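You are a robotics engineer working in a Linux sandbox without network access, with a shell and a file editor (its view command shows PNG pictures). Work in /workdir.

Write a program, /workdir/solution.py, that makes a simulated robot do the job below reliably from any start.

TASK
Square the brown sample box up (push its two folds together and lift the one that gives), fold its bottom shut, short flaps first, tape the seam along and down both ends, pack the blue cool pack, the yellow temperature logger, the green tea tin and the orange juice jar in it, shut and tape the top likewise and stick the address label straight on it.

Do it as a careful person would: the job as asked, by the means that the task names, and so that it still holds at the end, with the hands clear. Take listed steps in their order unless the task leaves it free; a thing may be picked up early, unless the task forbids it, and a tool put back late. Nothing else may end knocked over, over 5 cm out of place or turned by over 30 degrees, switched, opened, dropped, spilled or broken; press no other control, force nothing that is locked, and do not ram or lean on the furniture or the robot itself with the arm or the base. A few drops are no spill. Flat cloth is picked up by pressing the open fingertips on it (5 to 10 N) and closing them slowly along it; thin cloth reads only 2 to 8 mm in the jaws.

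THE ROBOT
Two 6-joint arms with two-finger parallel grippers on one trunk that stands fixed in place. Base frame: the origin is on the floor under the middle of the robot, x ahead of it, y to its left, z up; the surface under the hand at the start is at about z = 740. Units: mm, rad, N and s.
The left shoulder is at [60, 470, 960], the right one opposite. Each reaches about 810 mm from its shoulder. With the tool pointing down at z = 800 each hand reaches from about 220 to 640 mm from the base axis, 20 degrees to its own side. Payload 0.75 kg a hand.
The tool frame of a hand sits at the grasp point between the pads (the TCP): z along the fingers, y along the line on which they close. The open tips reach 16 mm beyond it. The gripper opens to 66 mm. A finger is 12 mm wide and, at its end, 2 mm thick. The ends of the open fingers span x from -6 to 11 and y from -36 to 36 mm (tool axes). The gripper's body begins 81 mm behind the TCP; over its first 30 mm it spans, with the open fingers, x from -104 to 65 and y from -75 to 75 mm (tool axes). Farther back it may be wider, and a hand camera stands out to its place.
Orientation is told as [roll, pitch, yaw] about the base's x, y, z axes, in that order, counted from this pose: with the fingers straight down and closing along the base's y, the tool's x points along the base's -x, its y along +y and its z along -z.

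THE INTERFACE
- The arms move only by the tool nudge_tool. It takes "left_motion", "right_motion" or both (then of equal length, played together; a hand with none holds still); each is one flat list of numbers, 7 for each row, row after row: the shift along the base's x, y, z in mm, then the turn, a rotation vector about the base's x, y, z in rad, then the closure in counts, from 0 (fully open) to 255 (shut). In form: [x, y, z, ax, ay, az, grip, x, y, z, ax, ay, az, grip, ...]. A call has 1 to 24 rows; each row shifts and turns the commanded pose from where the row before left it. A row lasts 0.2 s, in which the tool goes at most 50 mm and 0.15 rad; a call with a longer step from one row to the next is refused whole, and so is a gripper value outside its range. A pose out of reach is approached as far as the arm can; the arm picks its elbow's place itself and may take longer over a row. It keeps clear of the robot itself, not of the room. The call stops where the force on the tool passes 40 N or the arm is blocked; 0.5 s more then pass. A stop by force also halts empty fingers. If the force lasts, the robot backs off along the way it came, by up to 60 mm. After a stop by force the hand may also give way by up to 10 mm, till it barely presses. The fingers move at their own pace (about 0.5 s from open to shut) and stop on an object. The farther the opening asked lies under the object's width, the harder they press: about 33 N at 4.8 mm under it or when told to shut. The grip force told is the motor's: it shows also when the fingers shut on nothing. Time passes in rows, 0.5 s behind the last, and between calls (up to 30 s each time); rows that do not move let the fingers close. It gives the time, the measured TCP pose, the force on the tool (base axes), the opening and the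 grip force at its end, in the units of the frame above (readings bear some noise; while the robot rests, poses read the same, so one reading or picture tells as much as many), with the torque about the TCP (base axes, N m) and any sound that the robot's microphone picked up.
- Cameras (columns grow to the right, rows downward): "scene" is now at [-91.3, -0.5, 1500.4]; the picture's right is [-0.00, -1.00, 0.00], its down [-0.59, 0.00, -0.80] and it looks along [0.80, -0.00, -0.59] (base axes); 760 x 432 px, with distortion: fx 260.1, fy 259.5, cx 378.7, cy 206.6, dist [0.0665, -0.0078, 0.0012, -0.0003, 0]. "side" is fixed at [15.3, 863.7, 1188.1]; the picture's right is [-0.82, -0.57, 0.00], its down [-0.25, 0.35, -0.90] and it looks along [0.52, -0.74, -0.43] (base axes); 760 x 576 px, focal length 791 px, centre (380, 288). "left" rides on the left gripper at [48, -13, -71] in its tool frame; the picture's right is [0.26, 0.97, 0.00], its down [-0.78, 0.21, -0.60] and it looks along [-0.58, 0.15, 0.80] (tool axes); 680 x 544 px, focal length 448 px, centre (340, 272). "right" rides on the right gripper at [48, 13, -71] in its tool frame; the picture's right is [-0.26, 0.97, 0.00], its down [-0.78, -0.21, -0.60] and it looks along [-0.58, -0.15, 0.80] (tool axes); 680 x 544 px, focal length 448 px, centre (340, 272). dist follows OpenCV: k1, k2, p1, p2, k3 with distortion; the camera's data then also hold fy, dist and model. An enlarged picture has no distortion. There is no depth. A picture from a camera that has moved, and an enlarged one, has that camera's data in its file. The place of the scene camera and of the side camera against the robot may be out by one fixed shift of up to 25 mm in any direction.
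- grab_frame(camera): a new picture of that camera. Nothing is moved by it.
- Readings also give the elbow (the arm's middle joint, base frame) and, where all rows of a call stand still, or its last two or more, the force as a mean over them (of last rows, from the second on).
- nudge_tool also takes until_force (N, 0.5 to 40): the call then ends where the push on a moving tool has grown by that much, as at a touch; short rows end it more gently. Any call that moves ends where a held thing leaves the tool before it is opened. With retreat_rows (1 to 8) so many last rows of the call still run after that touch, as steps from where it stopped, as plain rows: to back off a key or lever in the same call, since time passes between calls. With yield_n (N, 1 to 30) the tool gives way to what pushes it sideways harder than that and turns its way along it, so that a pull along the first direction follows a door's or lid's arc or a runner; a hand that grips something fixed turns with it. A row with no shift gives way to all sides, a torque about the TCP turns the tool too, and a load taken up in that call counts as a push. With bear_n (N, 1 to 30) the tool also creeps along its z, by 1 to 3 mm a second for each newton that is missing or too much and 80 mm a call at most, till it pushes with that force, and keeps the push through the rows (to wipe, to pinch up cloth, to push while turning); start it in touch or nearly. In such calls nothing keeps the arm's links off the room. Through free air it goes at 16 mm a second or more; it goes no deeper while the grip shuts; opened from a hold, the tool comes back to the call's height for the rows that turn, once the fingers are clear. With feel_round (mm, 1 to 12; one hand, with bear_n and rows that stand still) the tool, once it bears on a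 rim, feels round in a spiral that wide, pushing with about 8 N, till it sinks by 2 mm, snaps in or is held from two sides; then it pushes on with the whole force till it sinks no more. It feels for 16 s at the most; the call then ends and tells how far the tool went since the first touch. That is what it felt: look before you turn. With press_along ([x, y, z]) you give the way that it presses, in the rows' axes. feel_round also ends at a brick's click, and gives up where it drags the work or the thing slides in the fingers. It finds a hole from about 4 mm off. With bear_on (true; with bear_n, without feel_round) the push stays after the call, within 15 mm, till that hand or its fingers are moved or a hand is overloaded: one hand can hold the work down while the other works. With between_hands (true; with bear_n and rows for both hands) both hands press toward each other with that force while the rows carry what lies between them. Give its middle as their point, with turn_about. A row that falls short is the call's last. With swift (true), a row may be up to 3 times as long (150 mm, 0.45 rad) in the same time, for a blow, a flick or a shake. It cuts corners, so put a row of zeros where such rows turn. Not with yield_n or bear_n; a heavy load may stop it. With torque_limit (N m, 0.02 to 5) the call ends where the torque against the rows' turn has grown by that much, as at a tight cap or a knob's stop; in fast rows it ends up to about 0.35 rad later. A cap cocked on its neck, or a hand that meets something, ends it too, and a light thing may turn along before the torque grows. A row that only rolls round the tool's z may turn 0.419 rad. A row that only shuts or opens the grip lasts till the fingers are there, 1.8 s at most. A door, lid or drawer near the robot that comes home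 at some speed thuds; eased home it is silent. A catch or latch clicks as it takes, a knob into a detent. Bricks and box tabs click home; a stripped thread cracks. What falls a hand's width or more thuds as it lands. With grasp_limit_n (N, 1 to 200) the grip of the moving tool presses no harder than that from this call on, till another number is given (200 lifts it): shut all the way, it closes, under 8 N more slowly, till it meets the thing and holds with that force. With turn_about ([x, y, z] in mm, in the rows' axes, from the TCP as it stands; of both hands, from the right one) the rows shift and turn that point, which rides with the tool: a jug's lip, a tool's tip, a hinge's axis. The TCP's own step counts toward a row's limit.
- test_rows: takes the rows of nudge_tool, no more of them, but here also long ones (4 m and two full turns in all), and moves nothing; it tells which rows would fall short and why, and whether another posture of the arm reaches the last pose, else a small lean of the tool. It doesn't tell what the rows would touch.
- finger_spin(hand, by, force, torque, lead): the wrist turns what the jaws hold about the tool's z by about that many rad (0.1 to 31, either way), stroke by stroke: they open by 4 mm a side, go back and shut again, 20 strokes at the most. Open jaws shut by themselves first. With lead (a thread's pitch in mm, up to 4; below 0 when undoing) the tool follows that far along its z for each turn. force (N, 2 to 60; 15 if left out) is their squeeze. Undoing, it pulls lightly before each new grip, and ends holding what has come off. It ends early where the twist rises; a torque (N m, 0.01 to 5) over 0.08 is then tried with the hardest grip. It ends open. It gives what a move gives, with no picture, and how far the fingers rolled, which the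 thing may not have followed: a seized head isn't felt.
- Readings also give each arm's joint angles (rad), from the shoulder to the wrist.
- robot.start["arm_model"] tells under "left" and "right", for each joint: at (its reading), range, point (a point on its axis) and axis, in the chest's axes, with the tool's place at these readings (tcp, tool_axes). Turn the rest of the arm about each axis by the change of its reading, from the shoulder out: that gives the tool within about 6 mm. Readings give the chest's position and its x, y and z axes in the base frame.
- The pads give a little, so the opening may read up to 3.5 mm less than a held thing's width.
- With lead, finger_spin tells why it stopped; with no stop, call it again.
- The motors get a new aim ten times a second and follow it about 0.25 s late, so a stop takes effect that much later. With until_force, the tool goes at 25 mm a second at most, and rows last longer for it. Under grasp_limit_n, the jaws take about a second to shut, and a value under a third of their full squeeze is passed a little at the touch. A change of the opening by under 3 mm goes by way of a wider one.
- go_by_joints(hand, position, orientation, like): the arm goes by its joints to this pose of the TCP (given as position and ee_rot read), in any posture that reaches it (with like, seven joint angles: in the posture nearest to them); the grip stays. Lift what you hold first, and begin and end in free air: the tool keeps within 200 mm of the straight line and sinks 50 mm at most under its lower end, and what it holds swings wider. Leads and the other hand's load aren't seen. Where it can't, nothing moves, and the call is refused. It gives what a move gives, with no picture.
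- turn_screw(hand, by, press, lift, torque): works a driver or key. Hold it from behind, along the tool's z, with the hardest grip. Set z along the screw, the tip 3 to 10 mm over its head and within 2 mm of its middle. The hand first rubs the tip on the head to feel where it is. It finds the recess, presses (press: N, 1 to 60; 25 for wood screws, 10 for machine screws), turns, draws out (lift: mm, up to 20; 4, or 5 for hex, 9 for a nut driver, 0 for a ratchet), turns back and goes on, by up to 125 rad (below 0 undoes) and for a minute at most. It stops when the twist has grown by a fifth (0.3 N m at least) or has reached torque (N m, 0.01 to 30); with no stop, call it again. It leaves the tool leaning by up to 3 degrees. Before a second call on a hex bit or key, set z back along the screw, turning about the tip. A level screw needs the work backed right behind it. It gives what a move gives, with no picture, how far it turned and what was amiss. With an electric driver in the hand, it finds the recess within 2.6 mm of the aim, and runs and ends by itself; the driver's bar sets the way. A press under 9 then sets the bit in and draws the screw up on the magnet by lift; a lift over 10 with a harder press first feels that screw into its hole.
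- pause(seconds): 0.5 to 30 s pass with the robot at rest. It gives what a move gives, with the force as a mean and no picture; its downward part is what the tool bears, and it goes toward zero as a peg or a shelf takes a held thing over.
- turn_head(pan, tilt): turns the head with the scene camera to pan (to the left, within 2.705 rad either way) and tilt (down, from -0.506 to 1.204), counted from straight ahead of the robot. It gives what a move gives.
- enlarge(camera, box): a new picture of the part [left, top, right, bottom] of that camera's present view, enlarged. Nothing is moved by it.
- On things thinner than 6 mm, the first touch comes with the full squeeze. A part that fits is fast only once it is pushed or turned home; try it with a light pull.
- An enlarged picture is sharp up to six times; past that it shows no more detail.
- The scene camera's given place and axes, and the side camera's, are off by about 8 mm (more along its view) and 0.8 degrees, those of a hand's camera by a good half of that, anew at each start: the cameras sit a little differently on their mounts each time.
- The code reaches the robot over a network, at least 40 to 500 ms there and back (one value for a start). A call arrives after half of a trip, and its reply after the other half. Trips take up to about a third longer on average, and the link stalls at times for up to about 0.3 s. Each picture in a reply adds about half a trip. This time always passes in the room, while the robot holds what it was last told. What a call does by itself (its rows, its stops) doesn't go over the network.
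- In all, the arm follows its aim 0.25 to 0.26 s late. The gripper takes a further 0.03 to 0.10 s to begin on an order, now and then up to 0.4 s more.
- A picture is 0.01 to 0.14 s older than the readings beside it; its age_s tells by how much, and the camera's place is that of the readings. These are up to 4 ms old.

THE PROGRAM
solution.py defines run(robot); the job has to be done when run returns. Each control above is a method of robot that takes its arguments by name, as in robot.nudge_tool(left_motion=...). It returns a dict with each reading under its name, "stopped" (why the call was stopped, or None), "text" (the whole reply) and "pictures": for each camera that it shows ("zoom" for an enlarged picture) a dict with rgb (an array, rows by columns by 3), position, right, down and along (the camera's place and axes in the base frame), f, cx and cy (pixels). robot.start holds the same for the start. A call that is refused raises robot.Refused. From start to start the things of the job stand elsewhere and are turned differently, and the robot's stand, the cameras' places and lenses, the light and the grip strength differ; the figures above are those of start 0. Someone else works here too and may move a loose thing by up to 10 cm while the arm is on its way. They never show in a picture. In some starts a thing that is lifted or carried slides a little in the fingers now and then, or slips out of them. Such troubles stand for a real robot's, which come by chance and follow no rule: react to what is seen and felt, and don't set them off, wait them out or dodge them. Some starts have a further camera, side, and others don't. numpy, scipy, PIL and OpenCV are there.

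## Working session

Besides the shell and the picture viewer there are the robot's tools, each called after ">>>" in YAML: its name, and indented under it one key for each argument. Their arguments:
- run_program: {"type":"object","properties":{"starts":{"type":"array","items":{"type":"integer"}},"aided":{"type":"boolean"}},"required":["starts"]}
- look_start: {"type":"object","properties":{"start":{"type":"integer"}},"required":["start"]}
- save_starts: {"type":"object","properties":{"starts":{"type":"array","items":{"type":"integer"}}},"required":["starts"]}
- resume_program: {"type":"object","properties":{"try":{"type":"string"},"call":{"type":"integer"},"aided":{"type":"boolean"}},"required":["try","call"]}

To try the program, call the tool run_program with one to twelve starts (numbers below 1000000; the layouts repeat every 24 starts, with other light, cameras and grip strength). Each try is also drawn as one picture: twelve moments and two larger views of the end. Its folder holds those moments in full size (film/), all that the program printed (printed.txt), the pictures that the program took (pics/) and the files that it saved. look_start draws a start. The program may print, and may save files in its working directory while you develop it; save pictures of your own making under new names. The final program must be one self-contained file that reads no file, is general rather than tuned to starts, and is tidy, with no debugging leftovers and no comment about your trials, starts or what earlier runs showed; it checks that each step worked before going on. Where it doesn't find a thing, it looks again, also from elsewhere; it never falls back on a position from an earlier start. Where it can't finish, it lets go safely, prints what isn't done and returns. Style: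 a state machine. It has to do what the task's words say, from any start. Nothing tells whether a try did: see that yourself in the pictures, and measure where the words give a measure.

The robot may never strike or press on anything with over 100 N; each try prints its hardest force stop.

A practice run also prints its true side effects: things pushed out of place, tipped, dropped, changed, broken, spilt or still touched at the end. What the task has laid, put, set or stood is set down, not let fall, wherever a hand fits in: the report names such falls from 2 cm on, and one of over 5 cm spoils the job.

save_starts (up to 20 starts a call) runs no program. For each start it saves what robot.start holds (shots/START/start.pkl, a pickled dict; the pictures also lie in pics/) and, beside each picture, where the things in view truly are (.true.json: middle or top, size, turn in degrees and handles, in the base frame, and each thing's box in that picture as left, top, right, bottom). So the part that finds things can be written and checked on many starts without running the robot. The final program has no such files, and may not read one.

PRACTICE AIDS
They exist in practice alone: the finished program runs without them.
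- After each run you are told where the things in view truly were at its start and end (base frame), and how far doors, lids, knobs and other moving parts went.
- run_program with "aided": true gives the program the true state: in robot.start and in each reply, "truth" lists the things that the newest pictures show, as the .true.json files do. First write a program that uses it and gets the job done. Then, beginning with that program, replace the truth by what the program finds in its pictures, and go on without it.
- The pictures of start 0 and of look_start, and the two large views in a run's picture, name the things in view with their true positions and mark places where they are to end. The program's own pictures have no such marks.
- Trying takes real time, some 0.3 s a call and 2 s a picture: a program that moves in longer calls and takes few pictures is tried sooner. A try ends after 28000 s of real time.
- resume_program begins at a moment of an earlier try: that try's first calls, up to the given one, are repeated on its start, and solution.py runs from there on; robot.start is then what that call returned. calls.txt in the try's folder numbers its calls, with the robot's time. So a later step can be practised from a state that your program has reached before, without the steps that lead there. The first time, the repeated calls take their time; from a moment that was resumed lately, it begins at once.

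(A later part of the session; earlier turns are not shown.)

```bash
cd /workdir && sed -n 296,562p src/60_job.py
```

```text
    def __init__(self, arm, thing, grip, way_up, width):
        self.arm, self.thing, self.way_up, self.width = arm, thing, way_up, width
        self.grip = self.first_grip = grip

    def has_stayed(self, slide, swivel):
        """Whether the thing has moved in the fingers by less than so many mm and degrees."""
        change = step(self.first_grip, self.grip)
        return np.linalg.norm(change[:3]) < slide and np.degrees(np.linalg.norm(change[3:])) < swivel

    def check(self):
        if self.arm.width < self.width - 8:
            raise Slip("the %s slipped out of my fingers" % self.thing.name)


# ---------------------------------------------------------------- the job

PACKING = (                     # place across the box, height over its floor, yaw; grip height and lean; width, weight
    (-5, 0, 90, 21, 20, 54, 1.4), (-5, 24, 90, 20, 20, 40, 0.6), (60, -3, 165, 26, 30, 54, 0.8), (-66, -3, 0, 33, 24, 44, 1.2))
TAPING_COURSE = ((-180, 20, 125), (-160, -36, 148), (-130, 4, 158), (-110, 12, 88), (0, 12, 80), (128, 12, 66), (137, 0, 0), (130, -38, 12))
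LABEL_PLACE = shift(-45, 0, TOP) @ turn(Z, -90)
STEPS = ("square the box up", "shut and tape its bottom", *("pack the " + thing.name for thing in goods()),
         "shut and tape its top", "stick the label on straight")
FALLBACK = {                    # where the job is taken up after trouble in a state, if not in the same one
    "square_up": "check_stance", "stand_up": "check_stance", "fold_long_flaps": "fold_short_flaps",
    "take_gun": "hold_shut", "check_gun": "hold_shut", "tape": "return_gun", "fetch_gun": "return_gun",
    "check_tape": "hold_shut", "turn_over": "check_turned", "pack": "check_packed", "check_packed": "pack",
    "lay_label": "check_label", "check_label": "take_label", "finish": "done"}


class Job(Bench):
    """The state machine: each state is a method that gives the name of the next."""

    def __init__(self, robot):
        super().__init__(robot)
        self.state = "survey"
        self.to_do = list(STEPS)
        self.visits = Counter()
        self.site = None            # where the box is to lie once it is square

    def survey(self):
        self.hands_away()
        self.rig.face_table()
        flat = next((flat for flat in map(spot_flat_box, self.search_views()) if flat is not None), None)
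        if flat is None:
            raise Trouble("I cannot find the flat box")
        self.box.frame = calibrate(self.rig, flat) @ shift(0, WIDTH / 2, 0)
        view = table_view(self.rig)
        self.signs = spot_signs(view)
        for thing in self.loose[::-1]:
            if not self.accept(thing, thing.spot(self.masked(view, thing))):
                self.see(thing)
        self.table_edge = min(self.box.points()[:, 0].min() + 15, *(thing.points()[:, 0].min() for thing in self.loose))
        return "make_room"

    def squaring_merit(self, frame):
        """How well both hands get at the flat box if it lies in this frame."""
        box = Box()
        box.frame, box.shape = frame @ shift(0, -SLIDE, 0), vec(86, 0, 0, 0, 0)
        merits = [2 * (19 - abs(heading(frame[:, 0])))]
        for arm in self.arms:
            poses = [on_fold(frame, arm.sign, 2, 5), on_fold(frame, arm.sign, 42), on_fold(box.frame, arm.sign, 90)]
            poses += [raised(poses[0], 100), raised(box.centre @ shift(0, arm.sign * 40, 0) @ on_end(arm.sign, 0, 90, 28), 80)]
            poses += [on_fold(box.frame, -1, angle) for angle in (108, 132) if arm is self.right]
            merits += [self.clearance(poses, self.neighbours()) - 3, 2 * (self.clearance(poses, [BASE_PLATE]) - 8),
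                       poses[0][0, 3] - self.table_edge - 60,
                       min(590 - np.linalg.norm(place(T, -HAND * Z) - arm.shoulder) for T in poses)]
        return np.minimum(merits, 0).sum()

    def make_room(self):
        """Slides the flat box to where there is room for the fingers beside its folds."""
        def room_round(frame):
            return min(block.distance(place(frame, outline)).min() for block in self.neighbours())

        self.box.shape[0], self.box.play[0] = 2, 0
        self.see(self.box)
        start, outline = self.box.frame, flat_box_edges(False).points[::3] - WIDTH / 2 * Y
        middle, yaw = place(start, (0, -WIDTH / 2, 0)), heading(start[:, 0])
        least, best = min(room_round(start) - 2, 5), (self.squaring_merit(start) + 3, None)
        for x, y, angle in itertools.product(range(-120, 61, 20), range(-50, 51, 10), (0, -yaw / 3, -yaw * 2 / 3, -6, 6)):
            effort, frame = 0.03 * np.hypot(x, y) + 0.1 * abs(angle), shift(x, y, 0) @ turn(Z, angle, middle) @ start
            if -effort > best[0] and place(frame, outline)[:, 0].min() > min(190, self.table_edge - 20) and min(map(room_round, between(start, frame, 3))) > least:
                best = max(best, (self.squaring_merit(frame) - effort, frame), key=lambda pair: pair[0])
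        if best[1] is not None:
            self.left.opening = self.right.opening = 50
            paths = self.approach(lambda sign: [on_flat_box(self.box.frame, sign, 100), on_flat_box(self.box.frame, sign),
                                                on_flat_box(best[1], sign), on_flat_box(best[1], sign, 100)])
            self.follow(paths, 1, 2, speed=80)
            self.rig.press({arm: -4 * Z for arm in self.arms})
            self.follow(paths, 2, 3, speed=50, rate=15)
            self.rig.press({arm: np.zeros(3) for arm in self.arms})
            self.follow(paths, 3)
            self.box.frame = best[1]
            self.see(self.box)
        self.site = self.box.frame @ shift(0, -SLIDE, 0)
        return "square_up"

    def open_corners(self, angle, force, down, speed, over=0.0, slide=0.0):
        """Lifts the right fold till the corners stand at this angle, while both hands push the folds together."""
        box, along = self.box, self.box.frame[:3, 1]
        self.left.push = -force * along - down * Z
        self.right.push = force * along - min(angle / 10, 3) * Z
        count = int(abs(angle - box.shape[0]) / 3) + 1
        stops = [(box.frame @ shift(0, -way, 0), corner) for way, corner in np.linspace((0, box.shape[0]), (slide, angle), count + 1)[1:]]
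        self.rig.move({arm: [raised(on_fold(frame, arm.sign, corner), over * (arm is self.right)) for frame, corner in stops]
                       for arm in self.arms}, speed=speed)
        box.frame, box.shape[0] = stops[-1]

    def take_folds(self, over=0.0):
        """Sets the fingertips against both folds of the lying box, the right one so much higher."""
        box = self.box
        back = 5 + box.shape[0] / 6
        paths = self.approach(lambda sign: [raised(on_fold(box.frame, sign, box.shape[0], back), height) for height in (100, 14, 0)])
        self.follow(paths, 1, 2, speed=70, free=True)
        self.rig.settle(*self.arms, within=2.5)
        self.left.push = -3 * Z
        self.rig.move({arm: raised(path[2], over * (arm is self.right)) for arm, path in paths.items()}, speed=30)
        box.frame = box.frame @ shift(0, back, 0)
        self.rig.move({self.right: raised(on_fold(box.frame, -1, box.shape[0], -2), over)}, speed=30)
        return paths

    def open_flat_box(self):
        """Squeezes the flat box and lifts its right fold, till that gives."""
        def span():
            return np.linalg.norm(place(left.now, TIP) - place(right.now, (4, -33, 8)))

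        box, left, right = self.box, self.left, self.right
        for over in (0, 0, 8, 0, 6, 0, 10, 0):        # pushing level with the fold loosens a box that stays flat
            paths = self.take_folds(over)
            self.rig.press({left: -19 * box.frame[:3, 1] - 4 * Z, right: 20 * box.frame[:3, 1] - 1.5 * Z})
            flat = span()
            self.open_corners(12, 20, 4, 15, over)
            self.open_corners(30, 12, 2, 25, over)
            if span() < flat - 4 and not over:
                return
            self.open_corners(2, 3, 2, 40, over)
            left.push = right.push = np.zeros(3)
            self.rig.move({arm: path[::-1] for arm, path in paths.items()}, speed=70)
        raise Trouble("the box stays flat")

    def square_up(self):
        box, rig, left, right = self.box, self.rig, self.left, self.right
        left.opening = right.opening = OPENING
        if box.shape[0] < 20:
            box.shape[0] = 2
            self.open_flat_box()
        else:
            self.take_folds()
        box.play[0] = 20
        self.open_corners(max(45, box.shape[0]), 4, 0, 50)
        self.open_corners(95, 2.5, 0, 50, slide=max(place(inverse(self.site), box.frame[:3, 3])[1], 0))
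        right.push = -3 * Z
        rig.move({right: raised(right.goal, -5)}, rest=2)
        left.push = np.zeros(3)
        rig.move({left: [pose(box.frame[:3, 1:3] @ way) @ left.goal for way in ((25, 25), (100, 100), (180, 160))]}, speed=80)
        rig.move({right: [on_fold(box.frame, -1, angle) for angle in range(104, 137, 4)]}, speed=60)
        rig.call("pause", seconds=6.5)              # held past square, the creases take a set
        right.push = np.zeros(3)
        rig.move({right: [on_right_wall(box.frame, angle) for angle in range(130, 75, -3)]}, speed=45)
        rig.move({right: [raised(on_right_wall(box.frame @ shift(0, -25, 0), 76), height) for height in (10, 70)]})
        box.shape[0] = 88
        self.see(box)
        if box.shape[0] < 73:
            raise Trouble("the box sprang back to %.0f degrees" % box.shape[0])
        return "stand_up"

    def stand_up(self):
        self.carry(standing_up, self.station())
        self.box.stage, self.box.shape, self.box.play = "bottom", vec(88, 0, 0, 0, 0), vec(10, 0, 0, 0, 0)
        return "check_stance"

    def check_stance(self):
        """Sees whether the open box lies flat, lies square or stands, and goes on from there."""
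        box, fits = self.box, []
        self.hands_away()
        view = self.masked(self.close_up(box.points(), 150), box)
        for box.stage in ("lying", "bottom"):
            box.shape, box.play = vec(88, 0, 0, 0, 0), vec(10 if box.stage == "bottom" else 20, 0, 0, 0, 0)
            fits.append((box.spot(view), box.stage, box.play))
        fit, box.stage, box.play = max(fits, key=lambda stance: stance[0][0])
        if not self.accept(box, fit):
            self.search(box)
        if box.stage == "bottom":
            self.to_do.pop(0)
            return "fold_short_flaps"
        return "stand_up" if box.shape[0] > 73 else "square_up" if box.shape[0] > 20 else "make_room"

    def fold_short_flaps(self):
        """Folds them far past level, so that they lie level once they have sprung back."""
        box = self.box
        self.bring_box(40)
        self.left.opening = self.right.opening = 20
        paths = self.approach(lambda sign: [raised(on_short_flap(box.centre, sign, -35), 50)]
                              + [on_short_flap(box.centre, sign, angle) for angle in range(-20, 171, 10)])
        self.follow(paths, 1, 2, free=True)
        self.follow(paths, 2, speed=70)
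        self.rig.move({arm: path[:11:-1] + [raised(path[10], 100)] for arm, path in paths.items()})
        box.shape[3:], box.play[3:] = 88, 0
        return "fold_long_flaps"

    def fold_long_flaps(self):
        box = self.box
        self.bring_box(slanted=True)
        view = self.masked(self.close_up(box.points(), 60), box)
        if max(box.stands_out(view, flap, 0) for flap in (3, 4)) > 0.7 and self.tries() < 3:
            raise Trouble("a short flap still stands up")
        self.left.opening = self.right.opening = 0
        angles = np.linspace(box.shape[1:3].min() - 18, 90, 14)
        paths = self.approach(lambda sign: [raised(on_long_flap(box.centre, sign, angles[0] - 20), 60)]
                              + [on_long_flap(box.centre, sign, angle) for angle in angles])
        self.follow(paths, 1, 2, free=True)
        for first, last in ((2, 10), (10, None)):
            self.follow(paths, first, last, speed=60)
            if max(np.linalg.norm(arm.trail()) for arm in self.arms) > 32:
                raise Trouble("a long flap does not go down")
        self.rig.press({arm: -7 * Z for arm in self.arms})
        self.left.push = self.right.push = np.zeros(3)
        self.rig.move({arm: path[:7:-1] + [raised(path[6], 70)] for arm, path in paths.items()}, speed=70)
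        box.shape[1:3], box.play[1:3] = 47, 20
        return "hold_shut"

    def hold_shut(self):
        box, left = self.box, self.left
        left.opening = OPENING
        self.swing({self.right: rest_pose(self.right)})
        paths = self.approach(lambda sign: [astride_seam(box.top, height) for height in (110, 80, 4)], [left])
        self.follow(paths, 1, 2, free=True)
        self.rig.settle(left)
        self.follow(paths, 2, speed=50)
        self.rig.press({left: -14 * Z})
        box.shape[:], box.play[:] = 90, 0
        if abs(left.trail()[2]) > 14 or not self.glance(box):
            raise Trouble("the flaps are not shut under my hand")
        box.play[1:3] = 25
        return "take_gun"

    def lift_gun(self, then=()):
        def way_up(T):
            return max((on_edge(T, aside) for aside in (0, 10, 20, 30)),
                       key=lambda way: min(self.clearance([way[0], *between(*way[:2], 3)], self.neighbours(self.gun)), 14))

        if not self.held:
            seats = [turn(X, lean, GUN_GRIP[:3, 3]) for lean in range(0, 19, 2)]
            self.pick(self.right, self.gun, seats, [GUN_GRIP @ turn(Y, tilt) for tilt in (0, 5, 10)], 22, 50, way_up, then)
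            self.lift(4.3, [(*ROLLER - 15 * X, 35)])

    def take_gun(self):
        self.lift_gun([gun_at(self.box.top, *stop) for stop in TAPING_COURSE])
        return "check_gun"

    def check_gun(self):
        self.swing({self.right: [gun_at(self.box.top, *stop) @ self.held.first_grip for stop in TAPING_COURSE]})
        self.held.check()
        if (self.see_gun_in_hand() and self.held.has_stayed(14, 16)) or self.tries() % 3 == 0:
            return "tape"
        self.put_back()
        return "take_gun"

    def roller(self, drooping=False):
        """Where the gun's roller is: along the seam and over it. A nose that is held back or droops pries the jaws apart."""
        grip, angle = self.held.grip, np.interp(self.right.width - self.held.width, (0.3, 0.7, 1.5, 4), (0, 4, 7, 14))
        twisted = turn(Z, -angle if drooping else angle, grip[:3, 3])
        return place(inverse(self.box.top) @ self.right.now @ inverse(grip) @ twisted, ROLLER)[::2]

    def roll(self, *stops, push=(0, 0), **options):
        """Leads the roller through stops (along the seam, over it, the handle's slope), pushing along and up."""
        self.right.push = self.box.top[:3, ::2] @ push
        self.rig.move({self.right: [gun_at(self.box.top, *stop) @ self.held.grip for stop in stops]}, **options)
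```

```bash
cd /workdir && cat src/50_things.py src/55_paths.py
```

```text
# ---------------------------------------------------------------- finding things

COLOURS = {                     # hue from and to, saturations at which it begins to count and counts fully, least value
    "card": (14, 48, 0.1, 0.36, 0.08), "orange": (14, 44, 0.45, 0.58, 0.12), "red": (-25, 12, 0.33, 0.48, 0.1),
    "yellow": (40, 72, 0.25, 0.4, 0.2), "green": (90, 172, 0.17, 0.32, 0.08), "blue": (185, 228, 0.3, 0.46, 0.1)}
ON_TABLE, IN_HAND = (60, 60, 0, 0, 0, 25), (15, 2, 3, 0, 10, 0)     # how far a thing may lie off its guess
END, SIDE, TOP, FLOOR = 123.7, 88.7, 52.5, -45.3                    # the squared box's faces, from its middle
LONG_HINGE, SHORT_HINGE = (87.0, 50.5), (122.0, 46.7)               # how far out and how far up
ROLL, ROLLER = vec(82, 26.3, 30), vec(182.5, -36.3, 30)             # in the tape gun's frame
LABEL_HEIGHT = 75.0


def colour_mask(view, colour):
    """How much each pixel has of this colour, from zero to one."""
    if colour not in view.masks:
        hue, saturation, value = hsv(cv2.GaussianBlur(view.rgb, (0, 0), 0.7))
        if colour == "white":
            pale = saturation < 0.3
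            view.masks[colour] = pale & (value > np.mean(np.percentile(value * pale, (55, 99.9))))
        else:
            first, last, faint, full, least = COLOURS[colour]
            view.masks[colour] = ((hue > first) & (hue < last) & (value > least)) * np.clip((saturation - faint) / (full - faint), 0, 1)
        if colour == "card":        # in deep shade it is only a little less blue than the table
            red, green, blue = cv2.GaussianBlur(np.float32(view.rgb) + 1, (0, 0), 1.6).transpose(2, 0, 1)
            shaded = (value > 0.07) & (value < 0.24) & (saturation < 0.36) & (red > 0.85 * green)
            view.masks[colour] = np.maximum(view.masks[colour], shaded * np.clip((green / blue - 1.07) / 0.09, 0, 1))
    return view.masks[colour] * np.float32(~(view.hidden | view.shaded))


def tape_contrast(view, face, places):
    """How much redder than the card a strip along a face's x axis is at both its edges, at these places."""
    def contrast(x):
        red, green, blue = np.log(view.plan(face @ shift(x, 0, 0), 3, 48, 1).mean(0) + 4).T
        redness = np.convolve(2 * red - green - blue, np.ones(7) / 7, "same")
        return max(min(redness[middle + 17 * side] - redness[middle + 31 * side] for side in (1, -1)) for middle in range(34, 63))

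    return vec(*map(contrast, places))


def spot_signs(view):
    """Blocks for the wide white signs that lean at the back of the table."""
    plan = view.plan(on_table(740, 0, 0), 220, 600, 4, colour_mask(view, "white"))
    patches = cv2.morphologyEx(np.uint8(plan.T > 0.5), cv2.MORPH_CLOSE, np.ones((5, 5)))
    signs = []
    for contour in cv2.findContours(patches, cv2.RETR_EXTERNAL, cv2.CHAIN_APPROX_SIMPLE)[0]:
        corners = cv2.approxPolyDP(cv2.convexHull(contour), 4, True)[:, 0] * 4 + (520, -600)
        for a, b in zip(corners, np.roll(corners, -1, axis=0)):
            if a[1] - b[1] > 250:
                foot = on_table(*(a + b) / 2, heading(a - b) - 90)
                signs.append(Block(foot @ turn(Y, 30) @ shift(50, 0, 150), (50, np.linalg.norm(a - b) / 2, 150)))
    return signs


def brick(xs, ys, zs, rounded=0.0):
    corners = np.array(list(itertools.product(xs, ys, zs)), float)
    inward = np.sign(corners.mean(0) - corners) * rounded * 0.6
    return np.vstack([corners + inward * (1 - axis) for axis in (X, Y, Z)]) if rounded else corners


def drum(radius, zs, x=0.0, y=0.0):
    return np.array([(x + radius * cos(a), y + radius * sin(a), z) for z in zs for a in range(0, 360, 15)])


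class Outline:
    """Points on the visible outline of a thing's parts, and where their colours end in a picture."""

    def __init__(self, view, colours, parts, reach):
        points = np.vstack(parts)
        pixels = view.project(points)
        self.view, self.scale = view, view.focal[0] / max(place(inverse(view.pose), points)[:, 2].mean(), 60)
        spacing = max(2.5, np.ptp(np.clip(pixels, 0, 700), axis=0).sum() / 110)
        drawn, starts, rows = np.zeros(view.rgb.shape[:2], np.uint8), np.cumsum([0, *map(len, parts)]), []
        for i in sorted(range(len(parts)), key=lambda i: -np.linalg.norm(parts[i].mean(0) - view.eye)):
            label = 1 + colours.index(colours[i])
            order = starts[i] + paint(drawn, pixels[starts[i]:starts[i + 1]], label)
            order = np.r_[order, order[0]]
            round_it = np.r_[0, np.cumsum(np.linalg.norm(np.diff(pixels[order], axis=0), axis=1))]
            share, side = np.modf(np.interp(np.arange(0.5, min(round_it[-1], 9000), spacing), round_it, range(len(order))))
            rows.append(np.column_stack([order[side.astype(int)], order[side.astype(int) + 1], share, 0 * share + label]))
        first, second, share, label = np.vstack(rows).T
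        self.first, self.second, self.share = first.astype(int), second.astype(int), share[:, None]
        tangent = pixels[self.second] - pixels[self.first]
        self.normal = tangent[:, ::-1] * (1, -1) / (np.linalg.norm(tangent, axis=1, keepdims=True) + 1e-9)
        spots = self.spots(points)

        def beside(image, offset, outside):
            return ndimage.map_coordinates(image, (spots + offset * self.normal).T[::-1], order=0, cval=outside)

        covered = np.uint8(view.hidden | view.shaded)
        within = beside(drawn, -1.5, 255)
        rim = ((within == label) | (within == 255)) & (beside(drawn, 2, 0) != label) & (beside(drawn, 4, 0) != label)
        clear = beside(covered, -2, 1) + beside(covered, 2, 1) == 0
        self.found, self.good = spots.copy(), np.zeros(len(spots), bool)
        for colour in set(colours):
            chosen = rim & clear & (label == 1 + colours.index(colour))
            self.search(colour_mask(view, colour), covered, chosen, max(reach * self.scale, 2.5))
        self.seen, self.unseen = (rim & clear).sum(), (rim & ~clear).sum()

    def spots(self, points):
        pixels = self.view.project(points)
        return pixels[self.first] * (1 - self.share) + pixels[self.second] * self.share

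    def search(self, mask, covered, chosen, reach):
        """Moves the chosen points to where the colour falls off most steeply."""
        pitch = reach / 20
        width = max(8, round(2.5 / pitch))
        offsets = np.arange(-20 - width, 21 + width) * pitch
        lines = self.found[chosen, None] + self.normal[chosen, None] * offsets[:, None]
        sums, unseen = np.cumsum(sample(mask, lines), axis=1), np.cumsum(sample(covered, lines, 1), axis=1)
        fall = (2 * sums[:, width:-width] - sums[:, :-2 * width] - sums[:, 2 * width:]
                - unseen[:, 2 * width:] + unseen[:, width:-width]) / width
        offsets = offsets[width:-width] + pitch / 2
        best = (fall - 0.25 * np.abs(offsets) / reach).argmax(1)
        self.found[chosen] += self.normal[chosen] * offsets[best, None]
        self.good[chosen] = fall[np.arange(len(best)), best] > 0.25

    def misses(self, points):
        return ((self.spots(points) - self.found) * self.normal).sum(1)[self.good] / self.scale


class Thing:
    """Convex coloured parts in a frame that rests on the table. The first part is the one that catches the eye."""

    reaches = (16, 10, 6, 4)    # how far from the outline its edges are looked for, round by round

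    def __init__(self, name, period, *parts):
        self.name, self.period = name, period
        self.colours, self.solids = map(list, zip(*parts))
        self.frame = None
        self.way_home = None    # the poses it went through when it was lifted from its place
        self.astray = False     # whether it has got out of its place through the robot
        self.shape = self.play = np.zeros(0)

    def parts(self, shape):
        return self.solids

    def points(self):
        return place(self.frame, np.vstack(self.parts(self.shape)))

    def off(self, frame):
        """How far the thing lies from a frame: its shift in mm and its turn in degrees, added up."""
        moved = inverse(frame) @ self.frame
        return np.linalg.norm(moved[:2, 3]) + abs(wrap(heading(moved[:, 0]), self.period)) * self.period / 360

    def blocks(self):
        return [Block(self.frame @ pose((part.min(0) + part.max(0)) / 2), np.ptp(part, axis=0) / 2) for part in self.parts(self.shape)]

    def fit(self, views, guess, freedom=ON_TABLE, reaches=None, dice=None, doubt=0.0):
        """Gives the share of the outline that agrees with the pictures, the frame and the shape that fit best.

        Of the hidden outline, the share `doubt` counts as not agreeing.
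        """
        spread, reaches = np.r_[freedom, self.play], reaches or self.reaches
        free = np.eye(len(spread))[:, spread > 0]
        values = np.zeros(free.shape[1]) if dice is None else dice.normal(0, np.r_[spread[:6] / 4, self.play]) @ free

        def state(v):
            return guess @ twist((free @ v)[:6]), self.shape + (free @ v)[6:]

        def misses(v):
            frame, shape = state(v)
            points = place(frame, np.vstack(self.parts(shape)))
            return np.concatenate([outline.misses(points) for outline in outlines])

        for reach in reaches:
            frame, shape = state(values)
            outlines = [Outline(view, self.colours, [place(frame, part) for part in self.parts(shape)], reach) for view in views]
            values = robust_fit(misses, values, spread[spread > 0], max(reach / 4, 0.8), rounds=2)
        agreed = (np.abs(misses(values)) < max(2.5, reaches[-1] / 3)).sum()
        seen, unseen = np.sum([(outline.seen, outline.unseen) for outline in outlines], axis=0)
        return (agreed / max(seen + doubt * unseen, 0.35 * (seen + unseen), 1), *state(values))

    def track(self, view):
        """The best fit near where the thing was last known to be; one that shifts it has to be clearly better."""
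        def likelihood(fit):
            return fit[0] - np.interp(self.off(fit[1]), (10, 30), (0, 0.1))

        dice = np.random.default_rng(0)
        best = max((self.fit([view], self.frame, reaches=self.reaches[first:]) for first in (0, -3)), key=likelihood)
        for _ in range(8):
            if best[0] < 0.85:
                best = max(best, self.fit([view], self.frame, dice=dice), key=likelihood)
        return best

    def spot(self, view):
        """Tries the thing on every patch of its colour; gives the best fit."""
        def likelihood(fit):
            turned = 0 if self.frame is None else wrap(heading(fit[1][:, 0]) - heading(self.frame[:, 0]), self.period)
            return fit[0] - abs(turned) / 600

        middle = self.parts(self.shape)[0].mean(0)
        area = np.prod(np.ptp(self.parts(self.shape)[0], axis=0)[:2])
        mask = cv2.morphologyEx(np.uint8(colour_mask(view, self.colours[0]) > 0.6), cv2.MORPH_CLOSE, np.ones((3, 3)))
        _, _, stats, centres = cv2.connectedComponentsWithStats(mask)
        fits = []
        for pixels, at in zip(stats[1:, 4], view.at_height(centres[1:], TABLE + middle[2])):
            size = pixels * (np.linalg.norm(at - view.eye) / view.focal[0]) ** 2 / area
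            if 0.15 < size < 6 and 120 < at[0] < 850 and abs(at[1]) < 780:
                fits += [self.fit([view], on_table(*at[:2], yaw) @ shift(*-middle[:2], 0), reaches=[*area ** 0.5 * vec(0.45, 0.2)], doubt=0.4)
                         for yaw in range(0, self.period, 30)]
        fits = sorted(fits, key=lambda fit: -fit[0])[:4]
        return max([self.fit([view], fit[1], doubt=0.4) for fit in fits], key=likelihood, default=(0.0, None, None))


class Box(Thing):
    """The box. Its shape: the angle of its corners, then how far its upper flaps (+x, -x, +y, -y) are folded in."""

    reaches = (40, 22, 12, 6, 4)

    def __init__(self):
        super().__init__("box", 180, *[("card", None)] * 5)
        self.stage = "lying"
        self.shape, self.play = vec(2, 0, 0, 0, 0), np.zeros(5)

    def middle(self, shape):
        """The box's own axes in its frame: x across, y along it, z toward the end that is worked on."""
        if self.stage == "lying":
            return shift(0, -WIDTH / 2 * cos(shape[0]), SIDE + WIDTH / 2 * (sin(shape[0]) - 1)) @ turn(Y, -90)
        return shift(0, 0, HALF_TUBE if self.stage == "bottom" else TOP)

    @property
    def centre(self):
        return self.frame @ self.middle(self.shape)

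    @property
    def top(self):
        """Axes on the shut upper end: x along the seam, the way the tape is laid."""
        return self.centre @ shift(0, 0, TOP) @ turn(Z, 90)

    def end_wall(self, angle):
        """Axes on the end wall where the tape ends (0) or begins (180): x runs down it."""
        return self.top @ turn(Z, angle) @ shift(END, 0, 0) @ turn(Y, 90)

    def parts(self, shape):
        across = sin(shape[0]) * X - cos(shape[0]) * Y
        walls = [(s * WIDTH / 2 * across, s * Y, LENGTH / 2, LONG_HINGE[1]) for s in (1, -1)]
        walls += [(s * LENGTH / 2 * Y, -s * across, WIDTH / 2, SHORT_HINGE[1]) for s in (1, -1)]
        tube, flaps = [], []
        for (middle, along, half, up), angle in zip(walls, shape[1:]):
            outward = vec(along[1], -along[0], 0)
            way, face = cos(angle) * Z - sin(angle) * outward, sin(angle) * Z + cos(angle) * outward
            tube += [middle + (SIDE - WIDTH / 2) * outward + end * along + z * Z
                     for end in (-half, half) for z in (-TOP if self.stage == "top" else -up - FLAP, up)]
            flaps.append([middle + 2 * outward + up * Z + CARD / 2 * face + length * way + end * along
                          for length in (-2, FLAP) for end in (3 - half, half - 3)])
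        return [place(self.middle(shape), part) for part in [tube] + flaps]

    def spot(self, view):
        fits, known = [], self.shape
        for self.shape in [vec(angle, 0, 0, 0, 0) for angle in (2, 45, 88)] if self.stage == "lying" else [known]:
            fits.append(super().spot(view))
        self.shape = known
        return max(fits, key=lambda fit: fit[0])

    def stands_out(self, view, flap, angle):
        """Whether card is seen where a flap would show beside the box if it stood at this angle."""
        outlines = np.zeros((2, *view.rgb.shape[:2]), np.uint8)
        for image, shape in zip(outlines, (self.shape, np.where(np.arange(5) == flap, angle, self.shape))):
            for part in self.parts(shape):
                paint(image, view.project(place(self.frame, part)), 1)
        beside = (outlines[1] > cv2.dilate(outlines[0], np.ones((5, 5), np.uint8))) & ~view.hidden & ~view.shaded
        return colour_mask(view, "card")[beside].sum() / max(beside.sum(), 150)

    def blocks(self):
        points = np.vstack(self.parts(self.shape))
        return [Block(self.frame @ pose((points.min(0) + points.max(0)) / 2), np.ptp(points, axis=0) / 2)]


class Label(Thing):
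    """The label on its feeder; its -x end overhangs."""

    def __init__(self):
        super().__init__("address label", 180, ("white", brick((-57, 57), (-38, 38), (LABEL_HEIGHT,) * 2)))

    def blocks(self):
        return [Block(self.frame @ shift(26, 0, LABEL_HEIGHT / 2), (57, 62, LABEL_HEIGHT / 2))]


def tape_gun():
    """The gun as it lies on its side; its frame is under the place where it is gripped, x toward its nose."""
    return Thing("tape gun", 360, ("red", drum(37, (54, 56), *ROLL[:2])), ("red", drum(37, (4, 6), *ROLL[:2])),
                 ("orange", drum(54, (5, 55), *ROLL[:2])), gun_handle())


def gun_handle():
    return "red", brick((-108, 16), (-10.6, 10.6), (15, 45), 6)


def goods():
    return [Thing("cool pack", 180, ("blue", brick((-55, 55), (-27, 27), (0, 24), 5))),
            Thing("temperature logger", 180, ("yellow", brick((-37.5, 37.5), (-20, 20), (0, 20), 4))),
            Thing("tea tin", 30, ("green", drum(27, (0, 40)))),
            Thing("juice jar", 90, ("orange", brick((-22, 22), (-22, 22), (0, 46), 6)), ("white", drum(17, (48, 61))))]
# ---------------------------------------------------------------- where the hands go

SLIDE = 135.0                   # how far the box is slid to the right while it is squared
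OFF_END = END + 12              # where the middle of the gun's roller is while it rolls on an end wall
GUN_GRIP = aim((5, 0, 31), -Z, -Y)


def tips(frame, at, along, closing, point=TIP):
    """The tool pose that puts a point of the fingertips at a place given in `frame`."""
    return frame @ aim(at, along, closing) @ pose(-point)


def raised(T, height):
    return shift(0, 0, height) @ T


def on_flat_box(frame, sign, height=0.0):
    return tips(frame, (-20, sign * 150 - WIDTH / 2, 11 + height), (sin(15), 0, -cos(15)), Y)


def on_fold(frame, sign, angle, back=0.0):
    """A hand on the lying box when its corners have opened to `angle`.

    The left fingertips stand on the table and lean so that their corners meet the middle of the fold. The right
    hand has one finger behind its fold and the other just over the box.
    """
    frame = frame @ shift(0, sign * back, 0)
    if sign < 0:
        return on_right_wall(frame, angle, np.interp(angle, (2, 90, 132), (170, 161, 155)), np.interp(angle, (108, 132), (80, 66)))
    steep = min(65, 130 - angle)
    at = (0, LENGTH / 2 + 1, 10 * cos(steep) + np.interp(angle, (30, 45), (0, 4)))
    return tips(frame, at, (0, -cos(steep), -sin(steep)), X, vec(-1.3, 0, 16))


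def on_right_wall(frame, angle, out=155.0, steep=66.0):
    off = np.interp(angle, (2, 90), (8, 4))
    at = (0, -LENGTH / 2 - out * cos(angle) - off * sin(angle), 3.7 + out * sin(angle) - off * cos(angle))
    return tips(frame, at, (0, cos(steep), -sin(steep)), Y, vec(4, -33, 16))


def on_end(sign, height, roll, lean):
    """Fingertips on an end wall, in the box's axes. At no roll they stand side by side and a lean points them down."""
    return tips(shift(0, sign * END, height) @ turn(Y, roll), (0, 0, 0), (0, -sign * cos(lean), -sin(lean)), sign * X)


def standing_up(box, sign, station):
    """This and the next two give a list of the box's poses on its way, each with a hand's hold on it."""
    lifted, upright = raised(box.centre, 90), raised(station, HALF_TUBE - 1)
    poses = [box.centre, lifted, *between(lifted, raised(upright, 40), 3), upright]
    return [(B, on_end(sign, 0, 90, lean)) for B, lean in zip(poses, (28, 28, 20, 12, 4, 4))]


def shifting(box, sign, station):
    lift = 15 if box.stage == "bottom" else 0
    first, last = box.centre, station @ box.middle(box.shape)
    poses = [first, raised(first, lift), *between(raised(first, lift), raised(last, lift), 3), raised(last, -1)]
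    return [(B, on_end(1, 25, 220, -65) if sign > 0 else on_end(-1, 22, -54, 54)) for B in poses]


def turning_over(box, sign, station):
    poses = [box.centre] + [raised(station, 178) @ turn(Y, angle) for angle in range(0, -181, -30)]
    poses.append(raised(poses[-1], TOP - 179))
    return [(B, on_end(sign, -15, 180, lean)) for B, lean in zip(poses, (-35, -35, -15, 0, 0, 0, 15, 35, 35))]


def flap_point(hinge, angle, length, off):
    """How far out and up a point beside a flap's outer face lies when the flap is folded in by `angle`."""
    return hinge[0] - length * sin(angle) + off * cos(angle), hinge[1] + length * cos(angle) + off * sin(angle)


def on_short_flap(centre, sign, angle):
    out, up = flap_point(SHORT_HINGE, angle, 70, 3)
    steep = np.interp(angle, (0, 90, 150), (50, 70, 90))
    return tips(centre, (0, sign * (out - 2), up), (0, -sign * cos(steep), -sin(steep)), -sign * X, vec(-1.3, 0, 16))


def on_long_flap(centre, sign, angle):
    out, up = flap_point(LONG_HINGE, angle, np.interp(angle, (40, 90), (68, 62)), 6)
    return tips(centre @ shift(sign * out, 0, up) @ turn(Z, 25), (0, 0, 0), (-sign * cos(52), 0, -sin(52)), sign * Y)


def inside_long_flap(centre, sign, angle):
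    out, up = flap_point(LONG_HINGE, angle, 62, -6)
    return tips(centre, (sign * out, sign * 10, up), (sign * np.interp(-angle, (0, 60), (0, 0.3)), -sign * 0.5, -0.87), sign * X)


def astride_seam(top, height):
    return tips(top, (40, 0, height), (-cos(55), 0, -sin(55)), Y)


def beside_seam(top, height):
    return tips(top @ shift(-10, -68, height) @ turn(Z, 14), (0, 0, 0), (0, cos(45), -sin(45)), -X)


def gun_at(top, along, height, slope):
    """The gun's frame with its roller over the seam and its handle rising by `slope` from the way it goes.

    Where the handle lies flat the gun is canted, which lifts the hand off the robot's plate. Where it is steep the
    gun is aimed a little aside, as the wrist gives.
    """
    nose, cant = vec(-cos(slope), 0, -sin(slope)), turn(X, np.interp(slope, (30, 60), (14, 0)), (0, 0, -22))
    aside = np.interp(slope, (66, 80), (0, 6))
    return top @ cant @ pose((along, aside, height), np.column_stack([nose, np.cross(Y, nose), Y])) @ pose(-ROLLER)


def on_edge(T, aside):
    """The way up with the gun. Hanging flat it would swivel in the fingers, so it is rolled on edge on its nose."""
    level = pose(T[:3, 3]) @ turn(Z, heading(T[:, 0]))
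    grip = turn(X, np.degrees(np.arcsin(T[2, 1]))) @ inverse(level) @ T
    return [level @ shift(0, aside + more, height) @ turn(Z, yaw) @ turn(X, roll) @ turn(Z, -dip) @ grip
            for roll, dip, yaw, more, height in ((30, 0, 0, 0, 13), (58, 18, -3, 15, 66), (73, 18, -22, 15, 150))]


def straight_up(T):
    return [raised(T, 110)]


def item_grip(height, lean):
    return aim((0, 0, height), (-sin(lean), 0, -cos(lean)), -Y)


def label_grip(bearing):
    """A pinch on the label's overhanging corner."""
    return tips(np.eye(4), (-42, -21, LABEL_HEIGHT), (cos(35) * cos(bearing), cos(35) * sin(bearing), -sin(35)), Z)
```

```bash
cd /workdir && cat src/10_geometry.py | head -140; cat dev/job.py; cat lg; cat dev/lib.py | head -80
```

```text
"""Makes up the brown sample box, packs it, tapes it shut and labels it.

Lengths are in mm, angles in degrees unless they belong to joints, poses are 4 x 4 matrices.
"""
import itertools
from collections import Counter
from contextlib import suppress

import cv2
import numpy as np
from scipy import ndimage
from scipy.optimize import least_squares
from scipy.spatial.distance import cdist
from scipy.spatial.transform import Rotation

# ---------------------------------------------------------------- geometry

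X, Y, Z = np.eye(3)
TABLE = 740.0


class Trouble(Exception):
    """A step did not go as it should."""


class Slip(Trouble):
    """What a hand held has left it."""


def vec(*values):
    return np.array(values, float)


def unit(v):
    return np.asarray(v, float) / np.linalg.norm(v)


def pose(position=(0, 0, 0), axes=np.eye(3)):
    T = np.eye(4)
    T[:3, :3], T[:3, 3] = axes, position
    return T


def shift(x, y, z):
    return pose((x, y, z))


def spin(rotvec):
    return cv2.Rodrigues(np.asarray(rotvec, float))[0]


def rotvec_of(axes):
    return Rotation.from_matrix(axes).as_rotvec()


def turn(axis, degrees, about=(0, 0, 0)):
    R = spin(unit(axis) * np.radians(degrees))
    return pose(np.asarray(about) - R @ about, R)


def twist(six):
    """The pose given by a shift and a rotation vector in degrees."""
    return pose(six[:3], spin(np.radians(six[3:6])))


def inverse(T):
    return pose(-T[:3, :3].T @ T[:3, 3], T[:3, :3].T)


def place(T, points):
    return np.asarray(points, float) @ T[:3, :3].T + T[:3, 3]


def step(A, B):
    """The shift and the rotation vector (rad), in base axes, that lead from A to B."""
    return np.r_[B[:3, 3] - A[:3, 3], rotvec_of(B[:3, :3] @ A[:3, :3].T)]


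def stepped(A, six):
    return pose(A[:3, 3] + six[:3], spin(six[3:]) @ A[:3, :3])


def aim(position, along, closing):
    """The tool pose with the fingers pointing `along` and the tool's y nearest to `closing`."""
    z = unit(along)
    x = unit(np.cross(closing, z))
    return pose(position, np.column_stack([x, np.cross(z, x), z]))


def on_table(x, y, yaw, height=0.0):
    return shift(x, y, TABLE + height) @ turn(Z, yaw)


def heading(v):
    return np.degrees(np.arctan2(v[1], v[0]))


def wrap(degrees, period=360.0):
    return (degrees + period / 2) % period - period / 2


def sin(degrees):
    return np.sin(np.radians(degrees))


def cos(degrees):
    return np.cos(np.radians(degrees))


def between(A, B, count):
    """So many poses on the straight way from A to B, the last being B."""
    return [stepped(A, step(A, B) * (i + 1) / count) for i in range(count)]


def finely(path):
    return path[:1] + [T for A, B in zip(path, path[1:]) for T in between(A, B, 4)]


class Block:
    """A cuboid about the origin of a frame."""

    def __init__(self, frame, half):
        self.frame, self.half = frame, np.asarray(half, float)

    def distance(self, points):
        beyond = np.abs(place(inverse(self.frame), points)) - self.half
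        return np.linalg.norm(np.maximum(beyond, 0), axis=-1) + np.minimum(beyond.max(-1), 0)

    def corners(self):
        return place(self.frame, self.half * list(itertools.product((-1, 1), repeat=3)))


DOWN = turn(Y, 180)
HALF_TURN = turn(Z, 180)
_tc,_so,_tr,_att=tape_contrast,Box.stands_out,Arm.trail,Job.attempt; TROUBLES=[]
def tape_contrast(v,f,p):
    if DRY: return np.ones(len(p))*(STATE['state']!='check_turned')
    r=_tc(v,f,p); note('  M',STATE['rig'].n,'tape' if v.joints is not None else 'strip',(r*10).round().astype(int)); return r
def _x(s,*a): r=0 if DRY else _so(s,*a); note('  M',STATE['rig'].n,'short flap %.2f'%r); return r
def _y(s): r=_tr(s)*(not DRY); note('  M',STATE['rig'].n,'trail',r); return r
def _z(s,f,*a):
    def g(*a):
        try: return f(*a)
        except Exception as e:
            TROUBLES.append(e); note('  T',s.rig.n,f.__name__,e); print(s.rig.n,end=' ')
            if not isinstance(e,Trouble): print([(x.name,x.lineno) for x in traceback.extract_tb(e.__traceback__)[1:]])
            if isinstance(e,Trouble): e.args=(str(e).split(';')[0].replace(' (the readings are from after the stop)',''),)
            raise
    g.__name__=f.__name__; return _att(s,g,*a)
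Box.stands_out,Arm.trail,Job.attempt=_x,_y,_z
MAXT=9; STOP=None; FITS=[]
def name_of(t): return next((n for n in TRUTH if n.endswith(t.name)),None)
def flaps(): return ' '.join(f"{''.join(w[0] for w in n.split())}={t['now']:.0f}" for n,t in sorted(TRUTH.items()) if 'now' in t and (abs(t['now'])>.5))
def vs_truth(job,t,frame):
    if 'gauge' not in STATE or not TRUTH: return ''
    g=STATE['gauge']
    if t is job.box:
        I=inverse(t.centre)@g
        return ' '.join(f"{n[0]}{n[1]}{place(I,TRUTH[n]['centre'])}" for n in('brown sample box','back wall','left wall','right wall') if n in TRUTH)+' '+flaps()
    n=name_of(t)
    if not n: return 'no truth'
    x=TRUTH[n]; c=place(inverse(frame)@g,x['centre'])
    if t is job.gun: return f"true off {c-(ROLL+(-36.8,-10,-1))} {place(inverse(frame)@g,x['handles'][0])-ROLL-(-130.6,-26.6,-1)} tilt {x['tilt']}"
    return f"true off {c} yaw {wrap(x['yaw']+heading(g[:,0])-heading(frame[:,0]),90):.1f} tilt {x['tilt']}"
_fit=Thing.fit
def _f(s,views,guess,*a,**k):
    if DRY: return (0. if s.name=='address label' and STATE['state']=='lay_label' else 1.),guess,s.shape
    r=_fit(s,views,guess,*a,**k)
    if STATE['state']=='check_label' and s.name!='box': print('label q %.1f'%r[0],six(inverse(guess)@r[1])[[0,1,5]])
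    if not k or k.get('reaches')==s.reaches or ('dice' in k or k.get('reaches')==s.reaches[-3:]) and r[0]>s.last: s.last=r[0]; FITS.append(dict(n=STATE['rig'].n,state=STATE['state'],name=s.name,views=[getattr(v,'tag',None) for v in views],shaded=[np.packbits(v.shaded) for v in views],guess=guess,args=a,shape=s.shape.copy(),play=s.play.copy(),stage=getattr(s,"stage",None),r=copy.deepcopy(r),gauge=STATE.get('gauge')))
    return r
Thing.fit=_f; Thing.last=0
_keep=keep
def keep(view,tag): _keep(view,tag); view.tag=tag
_see,_held,_roll,_cal=Bench.glance,Bench.see_gun_in_hand,Job.roll,calibrate
def _s(s,t,arm=None,**k):
    d=_see(s,t,arm,**k); note(' ',s.rig.n,'see',t.name,'q %.2f %s'%(t.last,'' if d else 'LOST'),t.frame[:2,3],'%.1f'%heading(t.frame[:,0]),t.shape if len(t.shape) else '',vs_truth(s,t,t.frame)); return d
def _h(s,*a):
    g=s.held.grip; r=_held(s,*a); h=s.held; note(' ',s.rig.n,'held',h.thing.name,'q %.2f'%r,six(g@inverse(h.grip)),'w',h.arm.width,vs_truth(s,h.thing,h.arm.now@inverse(h.grip))); return r
def _r(s,*a,**k): _roll(s,*a,**k); note('   ',s.rig.n,'roll',np.array(a[-1]),k.get('push',''),'->',place(inverse(s.box.top)@s.right.now@inverse(s.held.grip),ROLLER),'w',s.right.width,'q4 %.2f'%s.right.joints[4])
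_press=Rig.press
def _pr(s,f):
    _press(s,f); note('   ',s.n,'press',*[f"{a.side[0]} {np.linalg.norm(a.push):.0f}N off {place(a.now,a.push_point)-place(a.goal,a.push_point)} F {a.force}" for a in f])
Bench.glance,Bench.see_gun_in_hand,Job.roll,Rig.press=_s,_h,_r,_pr
_reach=Arm.reach
def _re(s,poses,near):
    try: return _reach(s,poses,near)
    except Trouble:
        t=s.track(poses,near); m=np.minimum(t-JOINT_LOW,JOINT_HIGH-t)+SHORTFALL; i,j=np.unravel_index(m.argmin(),m.shape); b=STATE['box'].frame
        print('  q%d=%.2f at %d/%d'%(j,t[i,j],i,len(t)),'/'.join(f.name for f in traceback.extract_stack()[-6:-1]),b is not None and np.r_[b[:2,3],heading(b[:,0])].round()); raise
Arm.reach=_re
def six(T): return np.r_[T[:3,3],np.degrees(rotvec_of(T[:3,:3]))]
def make_job(rig):
    job=Job(rig.robot if rig.robot.start['time_s']==0 else type('R',(),dict(start=pickle.load(open('/workdir/shots/3/start.pkl','rb')))))
    Thing.way_home=None; Thing.astray=False
    if 'loose' in STATE: STATE.setdefault('packed',sum(t not in STATE['loose'] for t in STATE['goods']))
    for k,v in job.__dict__.items(): STATE.setdefault(k,v)
    STATE.update(rig=rig,left=rig.left,right=rig.right,arms=rig.arms); job.__dict__=STATE; return job
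def dry_world(job):
    def spot(s,view):
        n=name_of(s)
        if s is job.box: return .9+.1*(s.stage=='bottom'),s.frame,s.shape
        if n is None: return 1.,job.box.frame@shift(0,-420,0),s.shape
        x=TRUTH[n]; F=on_table(*x['centre'][:2],x['yaw']+90*(s is job.label)); return 1.,F@shift(-44,-15.6,0) if s is job.gun else F,s.shape
    c=Bench.carry; dice=np.random.default_rng()
    def carry(s,*a): c(s,*a); s.box.frame=s.box.frame@twist(dice.uniform(-1,1,6)*(9,9,0,0,0,3.5))@turn(Z,-1.2*s.packed*(a[1][1,0]>.5))
    Bench.carry=carry; Box.spot=Thing.spot=spot; j=Rig.jaws; p=Bench.pick
    def pick(s,arm,t,seats,grips,width,*a,**k): s.rig.robot.floor={arm.side:width}; return p(s,arm,t,seats,grips,width,*a,**k)
    Bench.pick=pick; View.plan_=View.plan; View.plan=lambda s,f,*a: np.ones((40,40)) if a[:2]==(80,110) else s.plan_(f,*a)
def start_hook(job): pass
def main(rig,S,tag):
    job=make_job(rig); T0=dict(TRUTH)
    if DRY: dry_world(job)
    start_hook(job)
    try:
        while job.state not in('done',STOP):
            note('==',job.state,job.box.stage,'call',rig.n,'t',round(rig.t),'cpu %.0f'%time.process_time()); old=job.state
            job.advance()
            if len(TROUBLES)>MAXT*(not DRY): print('EXC too many troubles'); break
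            if old=='survey' and 'left wall' in T0: STATE['gauge']=job.box.frame@shift(0,35,0)@inverse(on_table(*T0['left wall']['centre'][:2],T0['inside']['yaw']+90)); note('gauge',six(STATE['gauge']))
            rig.call('pause',seconds=0.5); _snap(rig)
    finally: print('ended in',job.state,job.box.stage,'call',rig.n); pickle.dump(FITS,open('fits.pkl','wb'))
#!/usr/bin/env python3
# lg run_start first last : per-call arm state from snapshots
import sys,pickle,glob
sys.path.insert(0,'/workdir/dev')
import lib
from lib import *
np.set_printoptions(precision=1,suppress=True,linewidth=220)
r=glob.glob('/workdir/runs/'+sys.argv[1].replace('_','_start'))[0]
class U(pickle.Unpickler):
    def persistent_load(s,n): return getattr(lib,n)
S=U(open(r+'/snaps.pkl','rb')).load()
for d in S:
    if int(sys.argv[2])<=d['n']<=int(sys.argv[3]):
        out=[]
        box=d['state'].get('box'); I=inverse(box.frame) if box is not None and box.frame is not None and len(sys.argv)>4 else np.eye(4)
        for x in d['arms']:
            a=Arm.__new__(Arm); a.__dict__.update(x); e=step(a.goal,a.now)
            out.append(f"{a.side[0]} tip {place(I@a.now,TIP)} off {place(a.now,TIP)-place(a.goal,TIP)} r{np.degrees(e[3:])} F{a.force} w{a.width:.0f} q4 {a.joints[4]:.2f}")
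        print(d['n'],'%.0f'%d['key'][0],' | '.join(out))
"""Makes up the brown sample box, packs it, tapes it shut and labels it.

Lengths are in mm, angles in degrees unless they belong to joints, poses are 4 x 4 matrices.
"""
import itertools
from collections import Counter
from contextlib import suppress

import cv2
import numpy as np
from scipy import ndimage
from scipy.optimize import least_squares
from scipy.spatial.distance import cdist
from scipy.spatial.transform import Rotation

# ---------------------------------------------------------------- geometry

X, Y, Z = np.eye(3)
TABLE = 740.0


class Trouble(Exception):
    """A step did not go as it should."""


class Slip(Trouble):
    """What a hand held has left it."""


def vec(*values):
    return np.array(values, float)


def unit(v):
    return np.asarray(v, float) / np.linalg.norm(v)


def pose(position=(0, 0, 0), axes=np.eye(3)):
    T = np.eye(4)
    T[:3, :3], T[:3, 3] = axes, position
    return T


def shift(x, y, z):
    return pose((x, y, z))


def spin(rotvec):
    return cv2.Rodrigues(np.asarray(rotvec, float))[0]


def rotvec_of(axes):
    return Rotation.from_matrix(axes).as_rotvec()


def turn(axis, degrees, about=(0, 0, 0)):
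    R = spin(unit(axis) * np.radians(degrees))
    return pose(np.asarray(about) - R @ about, R)


def twist(six):
    """The pose given by a shift and a rotation vector in degrees."""
    return pose(six[:3], spin(np.radians(six[3:6])))


def inverse(T):
    return pose(-T[:3, :3].T @ T[:3, 3], T[:3, :3].T)


def place(T, points):
    return np.asarray(points, float) @ T[:3, :3].T + T[:3, 3]


def step(A, B):
    """The shift and the rotation vector (rad), in base axes, that lead from A to B."""
    return np.r_[B[:3, 3] - A[:3, 3], rotvec_of(B[:3, :3] @ A[:3, :3].T)]


def stepped(A, six):
    return pose(A[:3, 3] + six[:3], spin(six[3:]) @ A[:3, :3])
```

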